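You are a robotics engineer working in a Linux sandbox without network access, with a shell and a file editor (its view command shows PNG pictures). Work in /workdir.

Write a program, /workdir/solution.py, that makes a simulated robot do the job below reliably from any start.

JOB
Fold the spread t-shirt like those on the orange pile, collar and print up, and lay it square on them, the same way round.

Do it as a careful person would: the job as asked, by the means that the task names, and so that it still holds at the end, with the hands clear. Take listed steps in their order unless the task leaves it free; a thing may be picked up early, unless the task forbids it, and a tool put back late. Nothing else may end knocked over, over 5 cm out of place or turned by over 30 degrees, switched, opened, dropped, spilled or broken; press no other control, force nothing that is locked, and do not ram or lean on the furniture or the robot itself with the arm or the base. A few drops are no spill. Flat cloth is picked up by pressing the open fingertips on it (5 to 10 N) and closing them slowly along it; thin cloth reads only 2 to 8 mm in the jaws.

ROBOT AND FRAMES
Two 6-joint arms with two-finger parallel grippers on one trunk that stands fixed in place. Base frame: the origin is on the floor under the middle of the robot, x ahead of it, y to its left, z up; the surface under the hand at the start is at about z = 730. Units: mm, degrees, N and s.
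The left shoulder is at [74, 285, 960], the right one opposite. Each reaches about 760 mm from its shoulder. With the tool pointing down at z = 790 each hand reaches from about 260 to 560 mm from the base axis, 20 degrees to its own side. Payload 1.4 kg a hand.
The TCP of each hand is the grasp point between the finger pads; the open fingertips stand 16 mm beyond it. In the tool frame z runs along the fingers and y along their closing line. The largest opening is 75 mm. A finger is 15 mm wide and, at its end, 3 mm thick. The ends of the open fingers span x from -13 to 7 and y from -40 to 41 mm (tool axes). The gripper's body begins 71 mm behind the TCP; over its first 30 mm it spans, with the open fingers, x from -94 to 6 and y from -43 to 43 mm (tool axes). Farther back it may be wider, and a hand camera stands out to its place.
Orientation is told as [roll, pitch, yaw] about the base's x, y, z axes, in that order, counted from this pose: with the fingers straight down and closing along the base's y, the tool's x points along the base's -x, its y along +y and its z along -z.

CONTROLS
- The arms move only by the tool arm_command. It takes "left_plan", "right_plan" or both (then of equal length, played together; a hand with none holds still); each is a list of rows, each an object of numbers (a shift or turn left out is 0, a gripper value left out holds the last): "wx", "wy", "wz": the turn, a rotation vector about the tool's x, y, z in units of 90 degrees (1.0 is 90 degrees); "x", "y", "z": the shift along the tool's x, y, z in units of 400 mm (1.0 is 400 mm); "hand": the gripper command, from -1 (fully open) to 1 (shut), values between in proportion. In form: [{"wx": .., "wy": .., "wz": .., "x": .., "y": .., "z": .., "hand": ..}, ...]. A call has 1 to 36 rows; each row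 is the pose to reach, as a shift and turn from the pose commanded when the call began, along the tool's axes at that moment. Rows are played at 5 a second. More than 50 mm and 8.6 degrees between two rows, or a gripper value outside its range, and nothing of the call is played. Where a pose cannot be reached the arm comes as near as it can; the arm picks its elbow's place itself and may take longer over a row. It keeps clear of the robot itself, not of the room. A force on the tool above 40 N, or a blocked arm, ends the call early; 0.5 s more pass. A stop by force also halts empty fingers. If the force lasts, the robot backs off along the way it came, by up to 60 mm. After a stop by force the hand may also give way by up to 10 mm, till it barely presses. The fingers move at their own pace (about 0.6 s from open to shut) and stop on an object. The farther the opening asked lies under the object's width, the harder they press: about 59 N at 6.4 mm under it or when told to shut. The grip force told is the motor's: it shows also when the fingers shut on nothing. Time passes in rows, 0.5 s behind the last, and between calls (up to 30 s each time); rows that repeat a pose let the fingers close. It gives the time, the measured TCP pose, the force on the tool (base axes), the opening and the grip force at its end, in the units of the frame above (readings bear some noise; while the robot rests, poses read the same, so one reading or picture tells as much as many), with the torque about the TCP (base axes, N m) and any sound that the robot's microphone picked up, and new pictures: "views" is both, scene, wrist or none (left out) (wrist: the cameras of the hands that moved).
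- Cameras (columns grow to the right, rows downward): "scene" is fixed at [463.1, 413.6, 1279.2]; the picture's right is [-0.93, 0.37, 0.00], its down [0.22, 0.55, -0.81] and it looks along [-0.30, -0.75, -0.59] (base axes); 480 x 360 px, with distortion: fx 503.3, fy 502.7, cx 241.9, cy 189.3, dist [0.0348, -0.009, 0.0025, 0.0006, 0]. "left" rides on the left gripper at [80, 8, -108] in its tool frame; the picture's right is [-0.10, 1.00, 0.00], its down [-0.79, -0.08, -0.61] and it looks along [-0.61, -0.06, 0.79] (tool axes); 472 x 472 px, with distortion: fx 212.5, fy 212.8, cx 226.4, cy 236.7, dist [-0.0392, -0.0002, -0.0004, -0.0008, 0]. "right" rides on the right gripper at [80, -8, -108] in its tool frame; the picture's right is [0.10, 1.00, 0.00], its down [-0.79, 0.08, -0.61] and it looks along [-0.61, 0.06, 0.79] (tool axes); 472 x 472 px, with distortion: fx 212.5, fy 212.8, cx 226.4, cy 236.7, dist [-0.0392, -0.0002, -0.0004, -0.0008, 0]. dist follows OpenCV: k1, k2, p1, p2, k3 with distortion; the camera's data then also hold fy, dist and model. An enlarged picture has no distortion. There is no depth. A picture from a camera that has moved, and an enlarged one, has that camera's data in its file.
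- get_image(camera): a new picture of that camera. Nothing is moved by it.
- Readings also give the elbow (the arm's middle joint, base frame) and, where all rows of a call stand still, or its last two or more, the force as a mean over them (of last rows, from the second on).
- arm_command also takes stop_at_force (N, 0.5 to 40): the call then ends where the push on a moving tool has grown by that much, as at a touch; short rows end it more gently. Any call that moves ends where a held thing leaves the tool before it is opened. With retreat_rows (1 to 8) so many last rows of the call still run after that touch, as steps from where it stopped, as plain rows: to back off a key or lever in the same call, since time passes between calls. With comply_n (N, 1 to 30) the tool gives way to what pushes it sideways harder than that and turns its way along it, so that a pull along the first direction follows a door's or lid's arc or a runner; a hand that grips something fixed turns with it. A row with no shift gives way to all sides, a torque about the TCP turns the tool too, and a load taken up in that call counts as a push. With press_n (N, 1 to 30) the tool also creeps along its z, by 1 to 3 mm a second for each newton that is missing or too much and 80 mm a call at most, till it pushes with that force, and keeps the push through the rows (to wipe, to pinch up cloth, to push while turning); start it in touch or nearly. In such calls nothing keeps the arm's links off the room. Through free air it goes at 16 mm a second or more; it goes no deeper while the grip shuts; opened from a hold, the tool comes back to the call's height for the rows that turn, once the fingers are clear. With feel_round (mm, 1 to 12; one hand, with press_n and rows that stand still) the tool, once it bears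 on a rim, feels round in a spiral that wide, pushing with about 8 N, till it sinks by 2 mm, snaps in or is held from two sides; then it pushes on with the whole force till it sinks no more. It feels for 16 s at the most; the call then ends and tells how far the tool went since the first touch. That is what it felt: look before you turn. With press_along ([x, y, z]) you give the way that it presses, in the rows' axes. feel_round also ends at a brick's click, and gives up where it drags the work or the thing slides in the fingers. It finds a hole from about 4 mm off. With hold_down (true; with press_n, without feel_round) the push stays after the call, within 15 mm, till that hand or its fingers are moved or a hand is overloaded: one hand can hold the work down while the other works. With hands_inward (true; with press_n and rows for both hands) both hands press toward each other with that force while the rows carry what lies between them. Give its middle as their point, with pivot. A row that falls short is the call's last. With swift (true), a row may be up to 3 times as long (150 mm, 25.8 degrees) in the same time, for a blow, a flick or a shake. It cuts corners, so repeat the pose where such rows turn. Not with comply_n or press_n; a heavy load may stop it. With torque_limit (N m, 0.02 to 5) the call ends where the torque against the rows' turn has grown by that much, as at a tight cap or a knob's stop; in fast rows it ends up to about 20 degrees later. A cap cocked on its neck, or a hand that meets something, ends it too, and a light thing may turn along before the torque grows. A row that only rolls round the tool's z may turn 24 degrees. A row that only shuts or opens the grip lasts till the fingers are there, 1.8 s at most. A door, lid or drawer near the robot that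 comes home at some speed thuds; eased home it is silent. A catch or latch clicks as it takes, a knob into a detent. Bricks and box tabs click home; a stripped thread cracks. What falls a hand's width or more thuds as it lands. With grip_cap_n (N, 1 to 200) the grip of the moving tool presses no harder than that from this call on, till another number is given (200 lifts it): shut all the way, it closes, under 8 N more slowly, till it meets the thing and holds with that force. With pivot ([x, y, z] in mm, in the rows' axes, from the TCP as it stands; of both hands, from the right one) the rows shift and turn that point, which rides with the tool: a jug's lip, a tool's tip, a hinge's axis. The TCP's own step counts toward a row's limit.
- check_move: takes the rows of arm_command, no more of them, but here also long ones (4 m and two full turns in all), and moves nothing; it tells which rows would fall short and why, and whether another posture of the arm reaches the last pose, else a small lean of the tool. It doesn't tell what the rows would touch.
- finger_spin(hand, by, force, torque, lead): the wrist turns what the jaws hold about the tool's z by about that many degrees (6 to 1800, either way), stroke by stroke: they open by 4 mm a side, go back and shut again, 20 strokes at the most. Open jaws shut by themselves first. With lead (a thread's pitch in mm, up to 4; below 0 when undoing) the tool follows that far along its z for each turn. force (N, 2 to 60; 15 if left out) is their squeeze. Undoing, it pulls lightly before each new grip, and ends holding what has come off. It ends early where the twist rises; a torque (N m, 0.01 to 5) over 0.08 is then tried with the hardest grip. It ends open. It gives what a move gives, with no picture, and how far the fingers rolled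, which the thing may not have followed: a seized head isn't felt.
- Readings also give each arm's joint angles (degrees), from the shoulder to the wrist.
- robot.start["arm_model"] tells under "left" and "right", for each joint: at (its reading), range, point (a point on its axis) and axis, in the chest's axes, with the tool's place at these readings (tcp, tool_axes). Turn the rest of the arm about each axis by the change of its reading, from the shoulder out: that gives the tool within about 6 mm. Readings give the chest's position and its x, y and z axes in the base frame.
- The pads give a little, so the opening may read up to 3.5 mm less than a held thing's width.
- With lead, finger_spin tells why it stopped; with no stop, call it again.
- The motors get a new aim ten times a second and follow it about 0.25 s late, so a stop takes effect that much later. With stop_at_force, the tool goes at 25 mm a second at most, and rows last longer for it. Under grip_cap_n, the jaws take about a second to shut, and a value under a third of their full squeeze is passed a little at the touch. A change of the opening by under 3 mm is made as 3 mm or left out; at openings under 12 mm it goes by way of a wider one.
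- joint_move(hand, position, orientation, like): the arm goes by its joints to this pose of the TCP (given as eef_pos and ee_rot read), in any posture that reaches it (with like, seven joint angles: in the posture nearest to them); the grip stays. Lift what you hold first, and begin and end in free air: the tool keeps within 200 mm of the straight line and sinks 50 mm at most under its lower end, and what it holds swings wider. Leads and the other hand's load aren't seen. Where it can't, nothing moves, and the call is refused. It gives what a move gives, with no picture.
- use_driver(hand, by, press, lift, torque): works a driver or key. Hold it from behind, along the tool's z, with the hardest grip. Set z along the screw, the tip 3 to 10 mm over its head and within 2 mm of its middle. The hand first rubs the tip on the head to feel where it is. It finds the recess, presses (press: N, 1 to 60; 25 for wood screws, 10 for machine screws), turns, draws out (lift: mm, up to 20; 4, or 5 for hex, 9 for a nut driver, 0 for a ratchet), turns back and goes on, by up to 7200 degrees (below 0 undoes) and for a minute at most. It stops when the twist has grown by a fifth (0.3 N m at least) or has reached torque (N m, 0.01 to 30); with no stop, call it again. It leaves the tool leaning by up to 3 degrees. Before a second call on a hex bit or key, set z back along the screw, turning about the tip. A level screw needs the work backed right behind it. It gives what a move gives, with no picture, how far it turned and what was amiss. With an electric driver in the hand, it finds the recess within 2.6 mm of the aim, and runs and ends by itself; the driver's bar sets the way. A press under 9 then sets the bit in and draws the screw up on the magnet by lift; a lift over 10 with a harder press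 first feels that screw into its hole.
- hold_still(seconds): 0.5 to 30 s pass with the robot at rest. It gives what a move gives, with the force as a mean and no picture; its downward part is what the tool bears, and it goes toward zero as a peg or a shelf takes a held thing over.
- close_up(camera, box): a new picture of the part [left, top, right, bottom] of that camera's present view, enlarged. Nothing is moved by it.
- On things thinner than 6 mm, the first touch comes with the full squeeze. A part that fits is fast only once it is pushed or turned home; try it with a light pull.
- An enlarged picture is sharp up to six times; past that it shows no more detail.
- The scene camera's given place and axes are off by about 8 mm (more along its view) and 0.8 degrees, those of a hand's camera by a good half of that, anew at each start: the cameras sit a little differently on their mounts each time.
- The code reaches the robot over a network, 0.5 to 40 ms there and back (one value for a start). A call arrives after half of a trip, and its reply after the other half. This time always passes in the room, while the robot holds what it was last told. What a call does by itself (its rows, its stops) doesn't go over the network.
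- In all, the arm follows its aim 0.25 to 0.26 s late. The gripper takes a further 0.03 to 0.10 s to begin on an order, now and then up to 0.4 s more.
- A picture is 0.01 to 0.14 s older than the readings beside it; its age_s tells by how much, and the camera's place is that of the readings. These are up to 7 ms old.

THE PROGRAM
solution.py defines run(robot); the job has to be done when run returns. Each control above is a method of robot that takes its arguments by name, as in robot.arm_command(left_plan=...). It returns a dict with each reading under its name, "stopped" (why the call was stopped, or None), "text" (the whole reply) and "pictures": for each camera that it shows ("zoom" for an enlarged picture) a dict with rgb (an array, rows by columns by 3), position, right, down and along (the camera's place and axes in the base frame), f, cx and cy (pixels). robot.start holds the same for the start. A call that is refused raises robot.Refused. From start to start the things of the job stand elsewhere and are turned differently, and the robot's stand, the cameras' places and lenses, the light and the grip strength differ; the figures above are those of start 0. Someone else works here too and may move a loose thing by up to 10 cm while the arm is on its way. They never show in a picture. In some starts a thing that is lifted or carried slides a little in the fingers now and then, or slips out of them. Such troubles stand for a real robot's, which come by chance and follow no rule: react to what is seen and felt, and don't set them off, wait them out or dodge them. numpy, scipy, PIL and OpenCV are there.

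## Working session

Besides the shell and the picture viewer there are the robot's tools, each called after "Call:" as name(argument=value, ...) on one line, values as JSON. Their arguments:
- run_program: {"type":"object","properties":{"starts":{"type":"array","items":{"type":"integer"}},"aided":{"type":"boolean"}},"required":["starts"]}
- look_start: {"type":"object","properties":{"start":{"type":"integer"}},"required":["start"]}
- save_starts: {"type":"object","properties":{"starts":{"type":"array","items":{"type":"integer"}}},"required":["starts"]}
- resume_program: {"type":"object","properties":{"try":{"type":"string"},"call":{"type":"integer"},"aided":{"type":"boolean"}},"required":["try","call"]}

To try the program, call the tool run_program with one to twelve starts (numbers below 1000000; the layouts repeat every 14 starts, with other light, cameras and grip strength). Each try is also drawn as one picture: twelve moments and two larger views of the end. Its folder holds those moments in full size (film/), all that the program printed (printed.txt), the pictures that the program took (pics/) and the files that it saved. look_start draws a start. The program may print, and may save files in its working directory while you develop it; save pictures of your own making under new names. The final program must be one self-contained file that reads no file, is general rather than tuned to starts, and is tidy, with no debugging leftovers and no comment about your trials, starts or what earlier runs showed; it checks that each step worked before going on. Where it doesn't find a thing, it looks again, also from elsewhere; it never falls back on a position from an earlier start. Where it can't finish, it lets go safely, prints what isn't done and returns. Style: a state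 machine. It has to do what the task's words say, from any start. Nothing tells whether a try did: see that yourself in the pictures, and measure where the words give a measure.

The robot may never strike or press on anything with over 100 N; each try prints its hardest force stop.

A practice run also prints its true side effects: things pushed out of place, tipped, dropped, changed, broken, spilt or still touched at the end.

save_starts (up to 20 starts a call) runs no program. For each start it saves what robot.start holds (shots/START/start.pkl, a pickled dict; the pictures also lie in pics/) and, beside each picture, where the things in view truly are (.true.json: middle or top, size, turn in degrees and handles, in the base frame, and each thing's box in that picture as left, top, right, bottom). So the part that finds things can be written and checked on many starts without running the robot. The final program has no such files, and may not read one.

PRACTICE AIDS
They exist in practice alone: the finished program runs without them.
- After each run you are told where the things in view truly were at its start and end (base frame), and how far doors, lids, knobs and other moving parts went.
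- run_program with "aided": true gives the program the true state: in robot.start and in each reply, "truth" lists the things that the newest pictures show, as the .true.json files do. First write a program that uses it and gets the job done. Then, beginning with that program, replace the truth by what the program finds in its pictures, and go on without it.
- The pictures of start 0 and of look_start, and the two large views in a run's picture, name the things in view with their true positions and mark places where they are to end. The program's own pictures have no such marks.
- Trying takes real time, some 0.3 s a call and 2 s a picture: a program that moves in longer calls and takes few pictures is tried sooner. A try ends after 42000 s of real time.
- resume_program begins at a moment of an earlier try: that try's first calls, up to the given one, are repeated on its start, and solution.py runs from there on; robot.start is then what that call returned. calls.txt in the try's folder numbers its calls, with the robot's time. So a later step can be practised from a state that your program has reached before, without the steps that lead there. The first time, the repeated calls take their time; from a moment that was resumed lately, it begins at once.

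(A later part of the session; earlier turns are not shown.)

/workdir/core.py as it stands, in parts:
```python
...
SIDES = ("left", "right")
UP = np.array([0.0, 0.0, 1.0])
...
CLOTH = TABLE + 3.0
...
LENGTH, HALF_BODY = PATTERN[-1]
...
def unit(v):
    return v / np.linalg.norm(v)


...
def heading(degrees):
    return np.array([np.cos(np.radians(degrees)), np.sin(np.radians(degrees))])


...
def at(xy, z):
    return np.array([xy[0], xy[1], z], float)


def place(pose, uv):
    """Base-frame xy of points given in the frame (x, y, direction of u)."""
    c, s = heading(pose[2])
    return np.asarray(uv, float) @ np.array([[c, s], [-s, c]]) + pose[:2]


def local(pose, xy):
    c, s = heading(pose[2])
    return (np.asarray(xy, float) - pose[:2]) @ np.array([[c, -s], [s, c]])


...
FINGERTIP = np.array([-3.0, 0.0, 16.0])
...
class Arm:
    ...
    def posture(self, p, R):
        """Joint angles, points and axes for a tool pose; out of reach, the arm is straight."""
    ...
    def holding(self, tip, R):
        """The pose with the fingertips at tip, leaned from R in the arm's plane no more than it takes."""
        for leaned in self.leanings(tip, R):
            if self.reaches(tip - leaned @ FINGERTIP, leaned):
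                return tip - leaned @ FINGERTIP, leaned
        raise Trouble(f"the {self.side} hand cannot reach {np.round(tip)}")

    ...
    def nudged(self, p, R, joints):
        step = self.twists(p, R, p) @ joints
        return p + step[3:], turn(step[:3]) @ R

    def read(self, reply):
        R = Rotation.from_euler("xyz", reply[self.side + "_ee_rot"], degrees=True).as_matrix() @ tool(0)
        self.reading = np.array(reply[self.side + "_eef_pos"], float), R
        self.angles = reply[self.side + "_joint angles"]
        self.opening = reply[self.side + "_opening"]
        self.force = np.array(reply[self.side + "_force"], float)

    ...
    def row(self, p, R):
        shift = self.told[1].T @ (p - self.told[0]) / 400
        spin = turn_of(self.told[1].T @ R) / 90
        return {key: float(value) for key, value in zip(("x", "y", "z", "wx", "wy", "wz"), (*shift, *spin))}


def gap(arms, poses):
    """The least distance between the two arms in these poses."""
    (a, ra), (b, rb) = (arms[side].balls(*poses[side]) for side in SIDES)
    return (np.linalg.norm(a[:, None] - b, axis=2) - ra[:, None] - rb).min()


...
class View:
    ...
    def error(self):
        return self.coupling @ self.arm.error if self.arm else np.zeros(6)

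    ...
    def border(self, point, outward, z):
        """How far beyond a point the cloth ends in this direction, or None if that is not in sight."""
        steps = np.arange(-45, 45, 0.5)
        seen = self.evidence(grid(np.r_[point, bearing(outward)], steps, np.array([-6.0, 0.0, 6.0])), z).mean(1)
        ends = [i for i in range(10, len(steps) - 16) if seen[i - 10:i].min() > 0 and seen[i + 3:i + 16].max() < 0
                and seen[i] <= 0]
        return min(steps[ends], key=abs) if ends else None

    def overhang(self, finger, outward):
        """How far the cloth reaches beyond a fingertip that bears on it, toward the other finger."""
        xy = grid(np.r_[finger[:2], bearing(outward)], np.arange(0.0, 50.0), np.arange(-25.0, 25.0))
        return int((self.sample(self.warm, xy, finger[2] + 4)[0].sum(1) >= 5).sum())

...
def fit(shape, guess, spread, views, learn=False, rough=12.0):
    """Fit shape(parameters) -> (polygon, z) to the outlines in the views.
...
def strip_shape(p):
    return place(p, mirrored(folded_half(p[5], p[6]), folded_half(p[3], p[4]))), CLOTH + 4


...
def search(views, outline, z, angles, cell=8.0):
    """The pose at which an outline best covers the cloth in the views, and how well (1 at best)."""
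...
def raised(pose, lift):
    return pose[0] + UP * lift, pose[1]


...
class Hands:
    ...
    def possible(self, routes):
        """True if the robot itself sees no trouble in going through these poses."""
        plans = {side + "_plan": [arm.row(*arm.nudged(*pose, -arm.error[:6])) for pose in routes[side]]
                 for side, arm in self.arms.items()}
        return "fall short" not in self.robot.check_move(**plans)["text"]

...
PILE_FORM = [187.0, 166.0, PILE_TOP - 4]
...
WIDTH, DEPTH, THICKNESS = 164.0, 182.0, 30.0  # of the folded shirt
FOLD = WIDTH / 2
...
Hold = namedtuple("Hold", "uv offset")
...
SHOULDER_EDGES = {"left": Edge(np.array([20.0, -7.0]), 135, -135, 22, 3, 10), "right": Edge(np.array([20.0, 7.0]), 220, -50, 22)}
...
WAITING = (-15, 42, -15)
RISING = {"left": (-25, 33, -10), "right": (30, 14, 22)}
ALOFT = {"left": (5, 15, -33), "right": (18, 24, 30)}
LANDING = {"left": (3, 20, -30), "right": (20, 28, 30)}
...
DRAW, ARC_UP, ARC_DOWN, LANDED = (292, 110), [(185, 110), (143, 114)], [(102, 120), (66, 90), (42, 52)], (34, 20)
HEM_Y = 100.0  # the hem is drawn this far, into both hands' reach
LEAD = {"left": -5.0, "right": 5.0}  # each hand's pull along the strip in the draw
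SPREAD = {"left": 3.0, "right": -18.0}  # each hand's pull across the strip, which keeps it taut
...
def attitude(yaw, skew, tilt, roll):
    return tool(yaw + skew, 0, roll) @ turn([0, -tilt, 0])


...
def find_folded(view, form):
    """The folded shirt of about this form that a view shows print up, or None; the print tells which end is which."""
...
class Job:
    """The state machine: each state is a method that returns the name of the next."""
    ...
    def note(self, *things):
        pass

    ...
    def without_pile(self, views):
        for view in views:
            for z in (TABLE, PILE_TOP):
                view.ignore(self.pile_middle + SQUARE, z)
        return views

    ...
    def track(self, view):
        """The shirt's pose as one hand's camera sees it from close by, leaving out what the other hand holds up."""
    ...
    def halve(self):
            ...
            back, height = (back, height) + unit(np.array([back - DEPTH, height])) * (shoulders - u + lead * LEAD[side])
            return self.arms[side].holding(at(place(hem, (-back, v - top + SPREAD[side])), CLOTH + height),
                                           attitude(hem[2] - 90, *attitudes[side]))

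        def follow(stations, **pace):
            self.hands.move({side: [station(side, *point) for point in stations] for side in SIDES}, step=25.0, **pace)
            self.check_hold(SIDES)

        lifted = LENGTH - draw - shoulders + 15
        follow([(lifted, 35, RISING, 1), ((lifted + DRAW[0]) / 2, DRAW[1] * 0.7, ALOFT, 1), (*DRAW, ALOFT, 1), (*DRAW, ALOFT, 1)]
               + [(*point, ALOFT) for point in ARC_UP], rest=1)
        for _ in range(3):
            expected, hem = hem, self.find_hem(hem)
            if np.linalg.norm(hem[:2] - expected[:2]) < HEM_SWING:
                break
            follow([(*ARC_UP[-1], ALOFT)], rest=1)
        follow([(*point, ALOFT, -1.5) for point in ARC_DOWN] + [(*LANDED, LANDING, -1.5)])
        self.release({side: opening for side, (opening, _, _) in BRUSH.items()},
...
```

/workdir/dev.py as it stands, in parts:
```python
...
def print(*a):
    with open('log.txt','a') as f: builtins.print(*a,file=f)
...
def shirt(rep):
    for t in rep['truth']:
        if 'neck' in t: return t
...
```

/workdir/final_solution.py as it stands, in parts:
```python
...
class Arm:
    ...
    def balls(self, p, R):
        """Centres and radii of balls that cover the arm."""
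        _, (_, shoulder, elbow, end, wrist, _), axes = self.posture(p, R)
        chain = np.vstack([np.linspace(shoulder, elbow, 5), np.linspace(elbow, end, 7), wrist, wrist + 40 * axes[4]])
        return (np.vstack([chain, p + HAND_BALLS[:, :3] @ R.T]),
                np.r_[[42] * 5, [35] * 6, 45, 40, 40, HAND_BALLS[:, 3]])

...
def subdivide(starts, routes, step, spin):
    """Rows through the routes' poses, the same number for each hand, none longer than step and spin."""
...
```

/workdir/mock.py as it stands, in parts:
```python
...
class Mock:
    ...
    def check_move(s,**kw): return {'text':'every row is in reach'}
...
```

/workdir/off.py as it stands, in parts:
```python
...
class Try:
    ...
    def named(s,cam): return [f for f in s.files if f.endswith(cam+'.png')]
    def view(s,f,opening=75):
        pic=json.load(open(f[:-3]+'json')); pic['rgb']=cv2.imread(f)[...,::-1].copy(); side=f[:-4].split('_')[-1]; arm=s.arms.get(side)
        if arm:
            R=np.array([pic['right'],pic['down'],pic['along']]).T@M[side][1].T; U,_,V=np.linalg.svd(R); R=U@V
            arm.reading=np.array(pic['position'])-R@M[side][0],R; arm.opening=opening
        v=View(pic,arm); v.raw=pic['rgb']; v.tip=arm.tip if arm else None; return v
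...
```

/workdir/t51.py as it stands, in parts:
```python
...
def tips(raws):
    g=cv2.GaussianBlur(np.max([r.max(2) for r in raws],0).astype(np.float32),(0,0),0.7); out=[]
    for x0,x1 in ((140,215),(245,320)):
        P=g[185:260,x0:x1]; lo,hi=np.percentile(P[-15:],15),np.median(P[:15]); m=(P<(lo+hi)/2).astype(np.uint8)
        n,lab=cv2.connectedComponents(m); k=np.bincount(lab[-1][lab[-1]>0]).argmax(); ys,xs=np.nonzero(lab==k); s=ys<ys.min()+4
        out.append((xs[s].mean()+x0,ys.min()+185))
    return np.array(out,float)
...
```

```bash
cd /workdir && cat > t92.py <<'EOF'
# replay the shoulder grips of clean tries: t92.py
from off import *
import core
def job_for(t):
    j=Job.__new__(Job); j.arms=t.arms; j.note=lambda *a:None
    vs=[t.view(f) for f in t.named('right')[4:6]]
    g=find_folded(vs[0],PILE_FORM); j.pile=fit(folded_shape,g,[20,20,10,10,10,2],vs)[0]
    j.shape=strip_shape; return j
def P(t,n): return glob.glob(f'{t.d}/pics/{n:03d}_*.png')[0]
def attempt(t,j,over,lh,lp,rh,rp):
    for a in t.arms.values(): a.opening=75
    vs=j.without_pile([t.view(P(t,n)) for n in over])
    g=np.r_[search(vs,*strip_shape(np.r_[0,0,0,[FOLD]*4]),range(78,103,6))[0],[FOLD]*4]
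    j.shirt=fit(strip_shape,g,[20,20,5,8,8,20,20],vs,rough=20.0)[0]
    print('strip',j.shirt)
    holds={}
    for side,h,ps,fold in (('left',lh,lp,j.shirt[5]),('right',rh,rp,-j.shirt[3])):
        e=SHOULDER_EDGES[side]; e=e._replace(uv=e.uv+(0,fold)); out=heading(j.shirt[2]+e.outward)
        v=t.view(P(t,h)); pt=place(j.track(v),e.uv); off=pt-place(j.shirt,e.uv); b=v.border(pt,out,CLOTH)
        print(side,'offset',off,'border',b)
        for n in ps:
            v=t.view(P(t,n),48); f=v.tip-at(out,0)*24
            print('   press',n,'tip',v.tip,'overhang',v.overhang(f,out),'uv',local(j.shirt,f[:2]-off),'nominal',e.uv-heading(e.outward)*e.bite)
        holds[side]=Hold(local(j.shirt,f[:2]-off),off)
        if side=='left':
            a=t.arms['left']; a.opening=4; R=attitude(j.shirt[2]-90,*WAITING); a.reading=a.nudged(*a.holding(f+UP*14,R),-a.error[:6])
    s=j.shirt
    top,bottom=(s[5:7]-s[3:5])/2
    shoulders=np.mean([h.uv[0] for h in holds.values()])
    line=np.r_[place(s,(0,top)),s[2]+np.degrees((bottom-top)/LENGTH)]
    draw=LENGTH-(HEM_Y-line[1])/heading(line[2])[1]
    hem=np.r_[place(line,(LENGTH-draw,0)),line[2]]
    def station(side,back,height,attitudes,lead=0):
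        u,v=holds[side].uv
        back,height=(back,height)+unit(np.array([back-DEPTH,height]))*(shoulders-u+lead*LEAD[side])
        return t.arms[side].holding(at(place(hem,(-back,v-top+SPREAD[side])),CLOTH+height),attitude(hem[2]-90,*attitudes[side]))
    lifted=LENGTH-draw-shoulders+15
    for st in [(lifted,35,RISING,1),((lifted+DRAW[0])/2,DRAW[1]*.7,ALOFT,1),(*DRAW,ALOFT,1)]+[(*p,ALOFT) for p in ARC_UP]+[(*p,ALOFT,-1.5) for p in ARC_DOWN]+[(*LANDED,LANDING,-1.5)]:
        ps={h:station(h,*st) for h in SIDES}; tips={h:p+R@FINGERTIP for h,(p,R) in ps.items()}
        print('     station',tips['left'],tips['right'],'gap %.0f'%gap(t.arms,ps),t.arms['right'].posture(*ps['right'])[0])
    return holds
if __name__=='__main__':
    t=Try('118',213); j=job_for(t); print(j.pile,{h:a.error for h,a in t.arms.items()})
    attempt(t,j,(81,82,83),87,[92],99,[105,112])
    attempt(t,j,(131,132,133),136,[142],148,[154,162])
    attempt(t,j,(180,181,182),185,[192],197,[204,211])
    t=Try('118',212); j=job_for(t); print(j.pile,{h:a.error for h,a in t.arms.items()})
    attempt(t,j,(78,79,80),96,[102],133,[140,146])
    attempt(t,j,(162,163,164),167,[173],179,[184,190])
EOF
python t92.py
```

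```text
[ 498.4 -328.6 -181.   186.9  161.5  785.3] {'left': array([-0.1, -0.9,  0.1, -1.1, -0.8,  0.8,  0. , -0.4, -0. ,  2.7,  1.9,  0.8]), 'right': array([-0.1,  1.5, -0. ,  1.2,  0. , -1.6,  0.1,  0. , -0.1, -2. ,  0.5, -0.5])}
strip [ 498.6 -103.2   91.4   81.9   86.1   65.6   86.9]
left offset [0.5 8.6] border -5.0
   press 92 tip [441.8 -74.3 738. ] overhang 35 uv [38.6 39.9] nominal [35.6 43. ]
right offset [ 0.  -3.7] border None
   press 105 tip [564.7 -88.6 723.7] overhang 7 uv [ 35.1 -51. ] nominal [ 36.9 -60.8]
   press 112 tip [559.3 -79.4 725.4] overhang 15 uv [ 44.4 -45.8] nominal [ 36.9 -60.8]
     station [454.6 -79.2 765.9] [561.2 -73.7 770.1] gap 23 [ 16.8  69.   30.5  64.  -25.6 -11. ]
     station [ 457.2 -135.2  808.3] [ 563.9 -132.8  811.7] gap 23 [  7.8  55.7  50.2  53.6 -32.4  -0.3]
     station [ 459.8 -192.5  841.5] [ 566.5 -190.7  844.5] gap 23 [  1.2  54.4  44.6  64.6 -34.5  -7.8]
     station [455.  -87.2 845.9] [561.6 -82.2 840.1] gap 22 [ 13.4  54.9  45.6  55.9 -30.3   5.8]
     station [453.1 -44.2 849.7] [559.7 -41.3 844.3] gap 23 [ 17.8  56.8  41.3  56.  -28.4  10.4]
     station [451.    1.6 861.7] [558.1  -5.1 844.3] gap 27 [ 21.6  59.8  35.8  56.8 -26.7  14.2]
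     station [449.2  40.  829.4] [556.6  28.4 816.6] gap 28 [ 24.9  65.   32.3  53.6 -25.1  17.4]
     station [448.1  65.5 788.6] [555.6  50.8 781.4] gap 26 [ 27.   67.8  35.8  44.5 -24.4  19.6]
     station [447.7  74.  754.4] [555.2  58.3 751.6] gap 29 [ 27.9  70.   38.7  37.7 -23.4  20. ]
strip [ 465.4 -110.6   87.5   85.9   96.8   60.7   76.2]
left offset [-3.5  5.2] border -23.0
   press 142 tip [423.5 -69.3 737.6] overhang 29 uv [51.4 22.9] nominal [35.6 38.1]
right offset [-0.2 -4.5] border None
   press 154 tip [ 537.2 -100.7  723.5] overhang 4 uv [ 35.9 -55.9] nominal [ 36.9 -64.8]
   press 162 tip [533.5 -90.2 724.5] overhang 16 uv [ 46.3 -51.8] nominal [ 36.9 -64.8]
     station [440.7 -76.9 760.5] [536.4 -78.5 775.5] gap 17 [ 17.2  65.3  36.1  65.9 -24.   -5.6]
     station [ 438.8 -128.9  803.7] [ 534.1 -141.   816.3] gap 15 [  7.5  45.5  68.3  43.2 -30.8   4.5]
     station [ 436.7 -185.   837.6] [ 531.9 -199.3  848.4] gap 16 [  0.3  42.4  65.6  53.2 -33.3  -3.4]
     station [440.5 -83.4 840.4] [536.1 -87.1 845.6] gap 12 [ 13.8  45.   62.6  46.2 -28.1  11.2]
     station [442.  -42.3 844.6] [537.7 -44.2 849.4] gap 11 [ 18.6  47.5  57.5  46.6 -25.9  15.9]
     station [443.6   2.2 857.1] [539.1  -6.8 848.9] gap 13 [ 22.6  50.9  51.8  47.3 -24.   19.7]
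     station [445.   39.4 826. ] [540.4  28.  820. ] gap 14 [ 26.   56.7  47.7  44.2 -22.2  23. ]
     station [445.9  64.1 786.7] [541.2  51.3 783.3] gap 14 [ 28.2  62.9  44.6  40.5 -21.   25. ]
     station [446.2  72.3 753.7] [541.5  59.  752.3] gap 15 [ 29.2  64.2  50.7  29.5 -19.9  25.4]
strip [ 445.3 -113.4   83.6   86.3   94.6   60.5   79. ]
left offset [-1.4  6.7] border -23.0
   press 192 tip [410.7 -70.5 737.4] overhang 31 uv [49.3 20.1] nominal [35.6 37.9]
right offset [ 13.1 -11.9] border None
   press 204 tip [ 530.  -118.5  720.8] overhang 0 uv [ 33.1 -55. ] nominal [ 36.9 -65.2]
   press 211 tip [ 522.9 -107.1  721. ] overhang 2 uv [ 43.6 -46.6] nominal [ 36.9 -65.2]
     station [425.5 -79.4 760.2] [512.6 -89.2 775.8] gap 16 [ 16.9  58.1  50.1  59.8 -23.1  -2.2]
     station [ 420.6 -128.9  803.7] [ 506.9 -146.8  816.3] gap 8 [  7.4  38.4  81.2  35.5 -29.3   8.2]
     station [ 415.4 -181.5  837.5] [ 501.5 -201.2  848.5] gap 9 [  0.2  34.2  79.7  45.2 -32.1   0.5]
     station [425.4 -80.5 840.2] [512.6 -89.3 845.8] gap 4 [ 14.6  38.3  74.6  39.  -26.1  15.4]
     station [429.5 -39.6 844.3] [516.9 -46.5 849.7] gap 4 [ 19.5  41.1  69.1  39.6 -23.7  20.2]
     station [433.9   4.6 856.9] [520.6  -9.2 849.1] gap 6 [ 23.5  44.7  63.1  40.6 -21.7  23.9]
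     station [437.5  41.6 825.9] [524.   25.5 820.1] gap 6 [ 27.   51.   58.7  37.5 -19.8  27.1]
     station [440.   66.1 786.6] [526.3  48.7 783.4] gap 7 [ 29.2  57.5  55.5  33.7 -18.6  29. ]
     station [440.8  74.3 753.6] [527.1  56.4 752.4] gap 7 [ 30.2  59.7  60.2  23.3 -17.2  29.3]
[ 401.9 -324.5 -179.8  188.7  161.2  785.9] {'left': array([-1.1, -0.4,  0.2, -0. , -1.8, -2.6, -0.3, -0.2, -0. , -0.6, -3.1, -0. ]), 'right': array([-0.3, -0.1, -0.4,  1.7, -2.4, -3.3, -0. , -0. , -0.3,  6.6, -0.1, -0.9])}
strip [ 528.8 -123.9   96.8   72.5   83.3   87.    80.1]
left offset [3.3 5.1] border -14.5
   press 102 tip [459.5 -90.3 736.7] overhang 31 uv [54.  51.7] nominal [35.6 64.4]
right offset [-2.8 -0.5] border None
   press 140 tip [582.7 -87.7 821.6] overhang 0 uv [ 48.2 -45.2] nominal [ 36.9 -51.4]
   press 146 tip [581.5 -89.  737.8] overhang 20 uv [ 47.  -43.9] nominal [ 36.9 -51.4]
     station [470.8 -92.1 759.8] [587.2 -84.8 776.2] gap 28 [ 14.8  66.7  34.8  56.2 -27.2 -16. ]
     station [ 475.4 -139.5  803.3] [ 592.4 -138.6  816.7] gap 32 [  6.6  64.4  32.6  63.1 -34.1  -4.8]
     station [ 480.2 -189.2  837. ] [ 597.3 -190.   849. ] gap 29 [  0.9  59.4  35.2  65.1 -36.4 -11.2]
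     station [470.5 -88.6 839.5] [586.5 -77.6 846.5] gap 26 [ 13.   60.3  34.7  59.1 -32.2   2.5]
     station [466.5 -48.  843.7] [582.3 -34.6 850.3] gap 26 [ 17.4  62.1  30.8  58.7 -30.4   7.3]
     station [462.3  -3.9 856.4] [578.7   2.9 849.6] gap 25 [ 21.1  62.   32.3  53.4 -29.1  11.3]
     station [458.7  32.9 825.5] [575.4  37.8 820.5] gap 23 [ 24.4  64.3  35.8  44.  -27.8  14.9]
     station [456.4  57.4 786.4] [573.1  61.1 783.6] gap 24 [ 26.6  69.9  33.4  39.8 -26.7  17. ]
     station [455.6  65.6 753.5] [572.4  68.8 752.5] gap 29 [ 27.6  74.6  30.7  38.1 -25.6  17.4]
strip [ 540.8 -126.8   99.1   64.8   84.2   92.9   79. ]
left offset [-9.1 18.3] border -25.0
   press 173 tip [456.4 -80.8 736.3] overhang 35 uv [56.2 53. ] nominal [35.6 70.3]
right offset [-10.1   0.6] border None
   press 184 tip [ 583.4 -101.1  737.4] overhang 11 uv [ 34.8 -40.6] nominal [ 36.9 -43.6]
   press 190 tip [574.3 -91.2 737.7] overhang 24 uv [ 46.1 -33.2] nominal [ 36.9 -43.6]
     station [480.7 -94.6 758.5] [587.9 -88.9 777.5] gap 19 [ 14.5  67.2  33.3  57.9 -27.3 -17.7]
     station [ 486.  -140.2  802.1] [ 593.9 -140.2  817.9] gap 22 [  6.3  63.1  35.2  60.7 -34.9  -6.4]
     station [ 491.6 -187.8  835.9] [ 599.7 -189.5  850.1] gap 21 [  0.9  61.4  30.9  68.2 -36.6 -12.5]
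     station [480.  -88.5 837.9] [586.4 -76.3 848.1] gap 17 [ 13.   61.4  32.1  61.2 -32.6   1.3]
     station [475.3 -48.5 842.2] [581.3 -32.8 851.8] gap 13 [ 17.5  60.   35.2  55.  -31.2   6.3]
     station [470.2  -4.8 855. ] [576.9   5.  851. ] gap 15 [ 21.3  62.6  30.8  54.9 -29.5  10.3]
     station [465.9  31.5 824.5] [572.8  40.1 821.5] gap 13 [ 24.7  64.5  35.   45.  -28.2  13.9]
     station [463.1  55.7 785.8] [570.   63.6 784.2] gap 14 [ 26.9  70.1  32.9  40.6 -27.1  16.1]
     station [462.1  63.7 753.3] [569.1  71.4 752.7] gap 19 [ 27.8  74.8  30.3  38.8 -26.1  16.6]
```

```bash
cd /workdir && cat wrap.py; cat build.sh; cat runs/070_start148/solution.py; grep -rh -i "meet the other\|fall short" runs/*/log.txt runs/*/printed.txt 2>/dev/null | cut -c1-400 | sort | uniq -c | sort -rn | head -20
```

```text
"""Development wrapper: logs, pickles and variants around core.py."""
import os, pickle, time, traceback, glob, re, shutil
import numpy as np, cv2
import core
np.set_printoptions(precision=1,suppress=True,linewidth=200)
def log(*a):
    with open('log.txt','a') as f: print(*[round(float(x),2) if isinstance(x,float) else x for x in a],file=f)
class Spy:
    def __init__(s,robot): s.r=robot; s.start=robot.start; s.Refused=robot.Refused; s.job=None; s.state='start'; s.n=0; s.k=0; s.trace=[]; s.t0=time.time(); s.last=robot.start; s.keep(robot.start)
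    def keep(s,rep):
        for name,pic in (rep.get('pictures') or {}).items():
            d={k:v for k,v in rep.items() if k not in('pictures','text','arm_model')}; d['cam']=name
            d['pic']=dict(pic,rgb=cv2.imencode('.png',pic['rgb'][...,::-1])[1])
            if s.job: d['error']={h:a.error.copy() for h,a in s.job.arms.items()}
            pickle.dump(d,open('v_%03d_%s_%s.pkl'%(s.k,s.state,name),'wb')); s.k+=1
        for t in rep.get('truth') or []:
            if 'neck' in t:
                now=np.r_[t['centre'],t['top_z'],t['neck'],np.ravel([c[:2] for c in t['own_corners']])].astype(int)
                if np.abs(now-s.__dict__.get('tr',0)).max()>2: s.tr=now; log('      T mid',now[:3],'top',now[3],'neck',now[4:7],'hem',now[7:11],'slv',now[11:])
                break
    def __getattr__(s,name):
        f=getattr(s.r,name)
        def call(**kw):
            s.n+=1
            try: rep=f(**kw)
            except s.Refused as e: log('REFUSED',name,e); raise
            if name=='get_image': pass
            elif name=='check_move': log('  check',rep['text'][:200]); return rep
            elif name=='joint_move': log('  joint_move',kw['hand'],rep['stopped'])
            else:
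                out=[]
                for h in core.SIDES:
                    if h+'_plan' in kw:
                        a=s.job.arms[h]; r=kw[h+'_plan'][-1]; p,R=a.told
                        told=(p+R@np.array([r['x'],r['y'],r['z']])*400,R@core.turn(np.array([r['wx'],r['wy'],r['wz']])*90))
                        a.read(rep); s.trace.append(dict(n=s.n,state=s.state,side=h,told=told,before=a.told,reading=a.reading,goal=a.goal,pose=a.pose,F=rep[h+'_force'],M=rep[h+'_wrist_torque'],press='press_n' in kw,rows=len(kw[h+'_plan']),op=rep[h+'_opening'],stop=rep['stopped']))
                        out.append('%s tip%s err%s told%s F%s op %.1f/%.0f'%(h[0],a.tip.round().astype(int).tolist(),(a.pose[0]-a.goal[0]).round().astype(int).tolist(),(told[0]-a.reading[0]).round().astype(int).tolist(),np.round(rep[h+'_force']).astype(int).tolist(),rep[h+'_opening'],rep[h+'_grip_force']))
                log('  #%d t%.1f r%d %s%s'%(s.n,rep['time_s'],time.time()-s.t0,'P ' if 'press_n' in kw else '',' | '.join(out).replace(', ',',')),'STOP '+rep['stopped'] if rep['stopped'] else '')
                pickle.dump(s.trace,open('trace.pkl','wb'))
            s.last={**{k:v for k,v in s.last.items() if k not in('pictures','truth')},**rep}; s.keep(s.last)
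            return rep
        return call
SOURCE='*'
def key(rep): return '%.1f_%.1f_%.1f'%(rep['time_s'],rep['left_eef_pos'][0],rep['right_eef_pos'][0])
def main(robot,vary=None,until=None):
    start=int(re.search(r'start(\d+)',os.getcwd()).group(1)); shutil.copy(core.__file__,'core_used.py')
    if vary: log('variant',vary(start))
    core.Job.note=lambda self,*a: log('  >',*a); core.Job.note_look=lambda self,*c: self.hands.look(*c)
    spy=Spy(robot); state='survey'
    if robot.start['time_s']>1:
        saved=[pickle.load(open(f,'rb')) for f in glob.glob('/workdir/runs/%s_start%d/state_*.pkl'%(SOURCE,start))]
        t,state,blob=min(saved,key=lambda d:abs(d[0]-robot.start['time_s'])); job=pickle.loads(blob); job.hands.robot=spy; log('resumed',t,robot.start['time_s'],state)
    else: job=core.Job(spy)
    spy.job=job; n=0
    try:
        while state and state!=until and n<40:
            log('==',state,'after call',spy.n); spy.state=state; n+=1
            job.hands.robot=None; pickle.dump((spy.last['time_s'],state,pickle.dumps(job)),open('state_%02d_%s.pkl'%(n,state),'wb')); job.hands.robot=spy
            state=job.step(state) if hasattr(job,'step') else getattr(job,state)()
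    except Exception as e:
        log(traceback.format_exc()); print(state,repr(e)[:150])
    print('end',state,'t=%.0f real=%.0f'%(spy.last['time_s'],time.time()-spy.t0))
cat p1_head.py p2_arm.py p3_vision.py p4_motion.py p5_job.py > core.py
import sys; sys.path.insert(0,'/workdir')
import wrap
def run(robot): wrap.main(robot)
      1 left hand out of reach, approached as far as the arm can: row 8 (row 8: the arm would meet the other arm; short by 11.0 mm and 2.0 degrees)
      1 check right hand would fall short: row 4, 5 (row 4: the arm would meet the robot's body; short by 17.0 mm and 0.0 degrees; another posture of the arm reaches the last pose)
      1 CHECK left hand would fall short: row 8 (row 8: the arm would meet the other arm; short by 9.0 mm and 1.0 degrees; another posture of the arm reaches the last pose)
      1   check left hand would fall short: row 2 (row 2: the arm would meet the other arm; short by 30.0 mm and 3.0 degrees; another posture of the arm reaches the last pose)
      1   check left hand would fall short: row 1, 2 (row 1: the arm would meet the other arm; short by 8.0 mm and 1.0 degrees; another posture of the arm reaches the last pose)
      1   check left hand would fall short: row 1 (row 1: the arm would meet the other arm; short by 7.0 mm and 1.0 degrees; another posture of the arm reaches the last pose)
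```

```bash
cd /workdir && cat > t93.py <<'EOF'
from t92 import *
def closest(arms,ps):
    (a,ra),(b,rb)=(arms[s].balls(*ps[s]) for s in SIDES); D=np.linalg.norm(a[:,None]-b,axis=2)-ra[:,None]-rb
    return D.min(),np.unravel_index(D.argmin(),D.shape)
def path(t,j,over,lh,lp,rh,rp):
    import io,contextlib
    with contextlib.redirect_stdout(io.StringIO()): holds=attempt(t,j,over,lh,lp,rh,rp)
    s=j.shirt; L,Rr=t.arms['left'],t.arms['right']
    start={}
    for side,n in (('left',lp[-1]),('right',rp[-1])):
        e=SHOULDER_EDGES[side]; out=heading(s[2]+e.outward); t.view(P(t,n),48); a=t.arms[side]; p,R=a.pose
        start[side]=(p-at(out,0)*(24+e.lag),R)
    start['left']=L.holding(start['left'][0]+start['left'][1]@FINGERTIP+UP*14+at(heading(s[2]+135),0)*10,attitude(s[2]-90,*WAITING))
    top,bottom=(s[5:7]-s[3:5])/2
    shoulders=np.mean([h.uv[0] for h in holds.values()])
    line=np.r_[place(s,(0,top)),s[2]+np.degrees((bottom-top)/LENGTH)]
    draw=LENGTH-(HEM_Y-line[1])/heading(line[2])[1]
    hem=np.r_[place(line,(LENGTH-draw,0)),line[2]]
    def station(side,back,height,attitudes,lead=0):
        u,v=holds[side].uv
        back,height=(back,height)+unit(np.array([back-DEPTH,height]))*(shoulders-u+lead*LEAD[side])
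        return t.arms[side].holding(at(place(hem,(-back,v-top+SPREAD[side])),CLOTH+height),attitude(hem[2]-90,*attitudes[side]))
    lifted=LENGTH-draw-shoulders+15
    sts=[(lifted,35,RISING,1),((lifted+DRAW[0])/2,DRAW[1]*.7,ALOFT,1),(*DRAW,ALOFT,1)]
    paths=subdivide(start,{h:[station(h,*x) for x in sts] for h in SIDES},25.,7.5)
    print('---')
    for k,ps in enumerate([start]+[dict(zip(SIDES,q)) for q in zip(*paths.values())]):
        told={h:t.arms[h].nudged(*ps[h],-t.arms[h].error[:6]) for h in SIDES}
        g,w=closest(t.arms,told)
        print(k,'true gap %.0f told gap %.0f'%(gap(t.arms,ps),g),tuple(map(int,w)),told['left'][0],told['right'][0],Rr.posture(*told['right'])[0])
t=Try('118',213); j=job_for(t); print(t.arms['right'].limits.T)
path(t,j,(81,82,83),87,[92],99,[105,112])
path(t,j,(131,132,133),136,[142],148,[154,162])
path(t,j,(180,181,182),185,[192],197,[204,211])
t=Try('118',212); j=job_for(t)
path(t,j,(78,79,80),96,[102],133,[140,146])
path(t,j,(162,163,164),167,[173],179,[184,190])
EOF
python t93.py
```

```text
[[-148.   -88.   -11.8  -74.2  -88.  -118. ]
 [ 173.   118.   161.2  101.8   88.   118. ]]
---
0 true gap 7 told gap 14 (18, 22) [440.5 -48.9 751.9] [545.7 -60.4 753.4] [ 25.7  64.9  43.2  51.7  -5.3 -13. ]
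1 true gap 14 told gap 17 (18, 22) [440.  -56.  757.4] [552.  -66.4 768. ] [ 22.7  65.   40.   55.  -12.1 -11.9]
2 true gap 22 told gap 19 (18, 22) [439.5 -63.1 762.9] [558.2 -72.3 782.5] [ 19.7  65.9  35.7  58.8 -18.9 -10.7]
3 true gap 23 told gap 22 (18, 22) [439.  -70.1 768.5] [564.4 -78.3 797. ] [ 16.9  67.6  30.4  62.9 -25.6  -9.3]
4 true gap 23 told gap 19 (18, 22) [439.9 -81.3 777.1] [564.4 -90.5 805. ] [ 15.1  64.3  35.6  60.2 -27.   -7.3]
5 true gap 25 told gap 20 (18, 22) [440.8 -92.4 785.8] [ 564.5 -102.7  813.1] [ 13.3  61.4  40.   57.9 -28.4  -5.2]
6 true gap 30 told gap 23 (18, 22) [ 441.8 -103.5  794.4] [ 564.5 -114.9  821.1] [ 11.5  58.8  43.8  55.9 -29.7  -3. ]
7 true gap 26 told gap 28 (18, 22) [ 442.8 -114.6  803. ] [ 564.5 -127.1  829.2] [  9.7  56.5  47.2  54.1 -31.1  -0.9]
8 true gap 23 told gap 33 (18, 17) [ 443.8 -125.8  811.6] [ 564.5 -139.3  837.3] [  7.9  54.3  50.2  52.5 -32.4   1.3]
9 true gap 23 told gap 33 (18, 17) [ 444.9 -144.8  822.4] [ 565.2 -158.9  848. ] [  5.7  53.5  48.9  55.8 -33.1  -1.1]
10 true gap 23 told gap 32 (18, 17) [ 445.9 -163.9  833.2] [ 565.9 -178.5  858.7] [  3.5  53.1  47.1  59.5 -33.8  -3.6]
11 true gap 23 told gap 32 (18, 17) [ 447.  -182.9  844. ] [ 566.6 -198.1  869.4] [  1.3  53.   44.6  63.5 -34.5  -6.1]
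---
0 true gap 10 told gap 13 (18, 22) [423.7 -44.2 751.7] [522.3 -68.4 752.1] [26.6 66.2 40.  60.4 -2.3 -9.1]
1 true gap 13 told gap 15 (18, 22) [424.2 -49.9 754.6] [526.8 -71.8 764.7] [24.2 65.2 39.4 61.4 -7.7 -8. ]
2 true gap 17 told gap 16 (18, 22) [424.6 -55.6 757.5] [531.3 -75.3 777.2] [ 21.9  64.5  38.4  62.6 -13.1  -6.8]
3 true gap 17 told gap 18 (18, 22) [425.  -61.3 760.4] [535.7 -78.8 789.8] [ 19.6  64.   37.3  63.7 -18.6  -5.5]
4 true gap 17 told gap 19 (18, 22) [425.5 -67.  763.2] [540.1 -82.2 802.3] [ 17.3  63.9  36.   64.7 -24.   -4. ]
5 true gap 17 told gap 17 (18, 22) [425.5 -77.4 772.2] [538.9 -95.2 810. ] [ 15.4  58.8  44.7  59.1 -25.3  -2.1]
6 true gap 22 told gap 19 (18, 22) [425.6 -87.7 781. ] [ 537.7 -108.2  817.8] [ 13.5  54.5  51.9  54.2 -26.7  -0.1]
7 true gap 26 told gap 25 (18, 22) [425.6 -98.  789.9] [ 536.5 -121.1  825.6] [ 11.6  50.7  58.   49.8 -28.1   1.9]
8 true gap 19 told gap 31 (18, 17) [ 425.8 -108.4  798.7] [ 535.2 -134.1  833.4] [  9.6  47.3  63.4  45.8 -29.4   4. ]
9 true gap 15 told gap 27 (18, 17) [ 425.9 -118.7  807.5] [ 533.9 -147.   841.2] [  7.6  44.1  68.3  42.  -30.7   6.1]
10 true gap 15 told gap 27 (18, 17) [ 425.4 -137.3  818.5] [ 533.  -166.8  851.6] [  5.2  42.8  67.9  45.1 -31.6   3.6]
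11 true gap 16 told gap 26 (18, 17) [ 424.9 -156.   829.5] [ 532.1 -186.5  862. ] [  2.8  41.8  67.   48.4 -32.5   1. ]
12 true gap 16 told gap 26 (18, 17) [ 424.4 -174.7  840.6] [ 531.2 -206.3  872.5] [  0.4  41.   65.6  52.  -33.3  -1.7]
---
0 true gap 20 told gap 22 (18, 22) [412.4 -45.8 751.7] [513.7 -83.7 748.3] [25.6 66.1 41.1 62.4 -1.6 -7. ]
1 true gap 19 told gap 21 (18, 22) [412.  -51.6 754.5] [514.4 -85.9 761.8] [23.4 63.3 43.6 61.5 -7.  -5.6]
2 true gap 21 told gap 21 (18, 22) [411.6 -57.3 757.4] [515.1 -88.1 775.2] [ 21.2  60.9  45.9  60.7 -12.3  -4.1]
3 true gap 19 told gap 20 (18, 22) [411.1 -63.1 760.3] [515.8 -90.3 788.7] [ 19.1  58.6  48.   59.7 -17.7  -2.4]
4 true gap 16 told gap 19 (18, 22) [410.7 -68.9 763.1] [516.3 -92.5 802. ] [ 17.   56.6  50.1  58.6 -23.1  -0.6]
5 true gap 17 told gap 17 (18, 22) [410.2 -78.7 772.1] [ 514.4 -104.5  809.8] [ 15.2  51.9  57.9  53.  -24.3   1.4]
6 true gap 19 told gap 20 (18, 22) [409.6 -88.6 781.1] [ 512.3 -116.5  817.5] [ 13.3  47.7  64.6  47.9 -25.6   3.4]
7 true gap 20 told gap 26 (18, 22) [409.1 -98.5 790. ] [ 510.3 -128.5  825.2] [ 11.4  43.9  70.7  43.1 -26.9   5.5]
8 true gap 12 told gap 24 (18, 17) [ 408.7 -108.3  798.9] [ 508.3 -140.4  832.9] [  9.5  40.3  76.2  38.6 -28.1   7.6]
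9 true gap 8 told gap 20 (18, 17) [ 408.2 -118.2  807.7] [ 506.2 -152.4  840.6] [  7.5  37.   81.2  34.3 -29.3   9.8]
10 true gap 8 told gap 20 (18, 17) [ 406.7 -135.7  818.7] [ 504.2 -170.9  851.1] [  5.1  35.3  81.1  37.3 -30.3   7.3]
11 true gap 8 told gap 19 (18, 17) [ 405.1 -153.2  829.7] [ 502.2 -189.3  861.6] [  2.7  33.9  80.6  40.6 -31.2   4.8]
12 true gap 9 told gap 19 (18, 17) [ 403.6 -170.7  840.8] [ 500.2 -207.8  872. ] [  0.3  32.8  79.7  44.  -32.1   2.1]
---
0 true gap 6 told gap 5 (16, 17) [465.4 -61.  756.3] [561.5 -79.3 749.2] [ 22.8  63.8  47.   46.3  -8.1 -19.1]
1 true gap 12 told gap 12 (16, 17) [465.2 -67.4 760.2] [569.6 -84.4 760.9] [ 20.1  64.3  43.6  49.  -13.7 -17.2]
2 true gap 19 told gap 19 (16, 17) [465.1 -73.8 764.1] [577.6 -89.4 772.7] [ 17.6  65.4  39.6  51.8 -19.3 -15.1]
3 true gap 28 told gap 27 (18, 22) [464.9 -80.2 768. ] [585.6 -94.3 784.5] [ 15.2  66.9  35.   54.7 -24.8 -12.8]
4 true gap 29 told gap 27 (18, 22) [466.  -89.4 776.9] [ 586.6 -105.1  792.4] [ 13.5  66.2  34.9  55.9 -26.2 -10.5]
5 true gap 31 told gap 30 (18, 22) [467.2 -98.6 785.9] [ 587.7 -115.9  800.2] [ 11.9  65.7  34.6  57.3 -27.6  -8.3]
6 true gap 35 told gap 34 (18, 22) [ 468.3 -107.8  794.8] [ 588.7 -126.7  808. ] [ 10.2  65.2  34.1  58.6 -29.   -6.1]
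7 true gap 33 told gap 34 (18, 17) [ 469.5 -117.   803.7] [ 589.7 -137.6  815.9] [  8.6  64.9  33.5  60.1 -30.4  -3.8]
8 true gap 32 told gap 35 (18, 17) [ 470.6 -126.3  812.6] [ 590.7 -148.4  823.7] [  6.9  64.6  32.8  61.6 -31.7  -1.6]
9 true gap 31 told gap 33 (18, 17) [ 472.4 -142.7  823.6] [ 592.  -165.8  834.3] [  5.1  62.6  34.3  61.9 -32.4  -3.7]
10 true gap 30 told gap 32 (18, 17) [ 474.2 -159.1  834.6] [ 593.4 -183.1  844.8] [  3.2  60.9  35.2  62.6 -33.2  -5.8]
11 true gap 29 told gap 31 (18, 17) [ 476.  -175.5  845.6] [ 594.7 -200.5  855.4] [  1.2  59.6  35.4  63.6 -34.   -8. ]
---
0 true gap 4 told gap 4 (16, 17) [461.2 -51.6 756. ] [554.3 -82.  749.4] [ 23.3  64.   46.   49.5  -7.3 -21.8]
1 true gap 8 told gap 8 (16, 17) [465.7 -62.  759.5] [565.  -87.6 761.5] [ 20.3  64.6  42.5  51.7 -13.2 -19.6]
2 true gap 13 told gap 13 (16, 17) [470.2 -72.4 763.1] [575.8 -93.1 773.6] [ 17.5  65.7  38.3  54.1 -19.1 -17.2]
3 true gap 19 told gap 19 (16, 17) [474.7 -82.8 766.7] [586.5 -98.5 785.8] [ 14.8  67.4  33.5  56.4 -24.9 -14.5]
4 true gap 20 told gap 20 (16, 17) [476.  -91.6 775.6] [ 587.6 -108.9  793.5] [ 13.2  66.4  34.1  56.9 -26.5 -12.3]
5 true gap 23 told gap 24 (16, 17) [ 477.3 -100.5  784.6] [ 588.7 -119.2  801.3] [ 11.5  65.5  34.6  57.4 -28.  -10. ]
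6 true gap 24 told gap 26 (18, 17) [ 478.6 -109.3  793.5] [ 589.7 -129.6  809.1] [  9.9  64.7  35.   58.  -29.6  -7.7]
7 true gap 22 told gap 23 (18, 17) [ 479.8 -118.2  802.5] [ 590.8 -139.9  816.9] [  8.3  64.   35.2  58.6 -31.   -5.4]
8 true gap 22 told gap 24 (18, 17) [ 481.1 -127.1  811.4] [ 591.9 -150.3  824.7] [  6.6  63.3  35.4  59.2 -32.5  -3.1]
9 true gap 21 told gap 24 (18, 17) [ 483.2 -142.7  822.4] [ 593.7 -166.9  835.3] [  4.9  62.4  34.6  61.4 -33.1  -5.2]
10 true gap 21 told gap 24 (18, 17) [ 485.2 -158.4  833.4] [ 595.5 -183.5  845.9] [  3.1  61.9  33.1  63.8 -33.7  -7.2]
11 true gap 21 told gap 24 (18, 17) [ 487.2 -174.1  844.4] [ 597.2 -200.1  856.5] [  1.3  61.7  31.   66.7 -34.3  -9.3]
```

```bash
cd /workdir && sh build.sh && python - <<'EOF'
import re
s=open('core.py').read()
old="        lifted = LENGTH - draw - shoulders + 15\n"
new=old+'''        first = [(lifted, 35, RISING, 1), ((lifted + DRAW[0]) / 2, DRAW[1] * 0.7, ALOFT, 1), (*DRAW, ALOFT, 1)]
        def probe(name, apart=0, dl=(0,0,0), dr=(0,0,0), dzl=0, dzr=0):
            try:
                SPREAD["right"] -= apart
                sts = [(b, h, {"left": np.add(a["left"], dl), "right": np.add(a["right"], dr)}, l) for b, h, a, l in first]
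                routes = {side: [raised(station(side, *p), dz) for p in sts] for side, dz in zip(SIDES, (dzl, dzr))}
            finally:
                SPREAD["right"] += apart
            paths = subdivide({side: self.arms[side].goal for side in routes}, routes, 25.0, 7.5)
            lags = {side: arm.lag.copy() for side, arm in self.arms.items()}
            aims = {side: self.arms[side].aims(path) for side, path in paths.items()}
            for side in SIDES: self.arms[side].lag = lags[side]
            rows = subdivide({side: self.arms[side].told for side in routes}, aims, 49.0, 8.4)
            text = self.hands.robot.r.check_move(**{side + "_plan": [self.arms[side].row(*p) for p in rows[side]] for side in SIDES})["text"]
            self.note("PROBE", name, len(rows["left"]), [round(gap(self.arms, dict(zip(SIDES, q)))) for q in zip(*rows.values())], text[:260])
            if name == "base":
                for q in zip(*rows.values()): self.note("   row", q[0][0], q[1][0], self.arms["right"].posture(*q[1])[0])
                self.note("LONG", self.hands.possible(routes))
        probe("base")
        for a in (6, 12, 20): probe("apart%d" % a, apart=a)
        for k, n in enumerate(("yaw", "tilt", "roll")):
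            for d in (-8, 8):
                probe("left %s %d" % (n, d), dl=np.eye(3)[k] * d); probe("right %s %d" % (n, d), dr=np.eye(3)[k] * d)
        probe("right lower", dzr=-15); probe("left higher", dzl=15)
        raise SystemError("probed")
'''
assert old in s
open('core.py','w').write(s.replace(old,new))
EOF
cp runs/070_start148/solution.py solution.py
cat > t94.py <<'EOF'
# tip height at the presses of aided runs
import glob,re,sys,numpy as np
for run in sys.argv[1:]:
  for d in sorted(glob.glob(f'runs/{run}_start*')):
    L=open(d+'/log.txt').read().split('\n'); out=[]
    for i,l in enumerate(L):
        if '> pressed' in l:
            k=i-1
            while not L[k].startswith('  #'): k-=1
            out.append(' '.join('%s%s'%(m[0],m[1]) for m in re.findall(r'([lr]) tip\[-?\d+,-?\d+,(\d+)\]',L[k])))
    print(d[5:],' | '.join(out))
EOF
python t94.py 107 070
```

```text
107_start196 l735 r733 | l729 r733 | l739 | r732 | r733
107_start197 l732 r739 | l730 r735 | l733 | r737
107_start198 l735 r739 | l731 r736 | l736 | r736
107_start199 l741 r732 | l734 r730 | l740 | r731 | r732
107_start200 l733 r732 | l729 r731 | l736 | r735 | r736 | r735 | r735
107_start201 l736 r732 | l731 r730 | l738 | r730
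107_start202 l737 r726 | l733 r726 | l737 | r727
107_start203 l735 r742 | l730 r737 | l738 | r741
107_start204 l737 r731 | l732 r731 | l740 | r732
107_start205 l730 r740 | l731 r738 | l735 | r742
107_start206 l725 r737 | l727 r737 | l728 | r742
107_start207 l725 r743 | l728 r740 | l726 | r741
070_start148 l742 r733 | l734 r733 | l744 | r736
070_start149 l721 r731 | l726 r731 | l726 | r732
070_start150 l730 r736 | l729 r736 | l733 | r740
070_start151 l734 r732 | l733 r730 | l736 | r729
070_start153 l731 r735 | l729 r735 | l733 | r736
070_start155 l739 r741 | l734 r737 | l741 | l741 | r739
070_start156 l724 r735 | l725 r733 | l726 | l727 | r733
070_start157 l738 r729 | l733 r728 | l738 | r728
070_start158 l731 r726 | l729 r726 | l734 | r729
070_start161 l732 r732 | l729 r728 | l734 | r728
070_start166 l746 r730 | l737 r728 | l749 | r727
070_start168 l732 r736 | l728 r735 | l737 | r737
```

Call:
run_program(starts=[213,212], aided=true)

```text
start 213: the program ran to its end; ended at 191 s after 211 calls; force stops 0; side effects: tee is still touched; picture: runs/119_start213/film.png
truly, at the start (base frame, mm): orange t-shirt middle [526.0, 87.0, 732.0], its own corners (two of the hem, then the upper outer ends) [[709.0, -90.0, 732.0], [750.0, 209.0, 732.0], [458.0, 329.0, 733.0], [395.0, -127.0, 733.0]], the middle of its top edge [348.0, 112.0, 732.0], 100% lying open; folded orange t-shirt middle [412.0, -321.0, 781.0], turned -90.0 degrees; folded orange t-shirt middle [418.0, -323.0, 760.0], turned -89.0 degrees; folded orange t-shirt middle [412.0, -318.0, 740.0], turned -91.0 degrees
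truly, at the end (base frame, mm): orange t-shirt middle [479.0, 60.0, 737.0], its own corners (two of the hem, then the upper outer ends) [[458.0, 259.0, 742.0], [502.0, 240.0, 745.0], [414.0, -36.0, 735.0], [534.0, -21.0, 750.0]], the middle of its top edge [477.0, -92.0, 752.0], 48% lying open; folded orange t-shirt middle [412.0, -318.0, 740.0], turned -91.0 degrees; folded orange t-shirt middle [418.0, -323.0, 760.0], turned -89.0 degrees; folded orange t-shirt middle [412.0, -321.0, 781.0], turned -90.0 degrees
halve: the fingers did not catch the cloth
halve SystemError('probed')
end halve t=190 real=1598

start 212: the program ran to its end; ended at 108 s after 119 calls; force stops 0; side effects: tee is still touched; picture: runs/119_start212/film.png
truly, at the start (base frame, mm): orange t-shirt middle [397.0, 90.0, 732.0], its own corners (two of the hem, then the upper outer ends) [[622.0, -29.0, 732.0], [578.0, 269.0, 732.0], [264.0, 303.0, 733.0], [331.0, -152.0, 733.0]], the middle of its top edge [219.0, 64.0, 732.0], 100% lying open; folded orange t-shirt middle [312.0, -321.0, 781.0], turned -90.0 degrees; folded orange t-shirt middle [318.0, -323.0, 760.0], turned -89.0 degrees; folded orange t-shirt middle [312.0, -318.0, 740.0], turned -91.0 degrees
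truly, at the end (base frame, mm): orange t-shirt middle [480.0, 72.0, 737.0], its own corners (two of the hem, then the upper outer ends) [[440.0, 270.0, 746.0], [503.0, 275.0, 739.0], [420.0, -28.0, 735.0], [533.0, -20.0, 747.0]], the middle of its top edge [489.0, -102.0, 740.0], 52% lying open; folded orange t-shirt middle [312.0, -318.0, 740.0], turned -91.0 degrees; folded orange t-shirt middle [318.0, -323.0, 760.0], turned -89.0 degrees; folded orange t-shirt middle [312.0, -321.0, 781.0], turned -90.0 degrees
halve SystemError('probed')
end halve t=108 real=777
```

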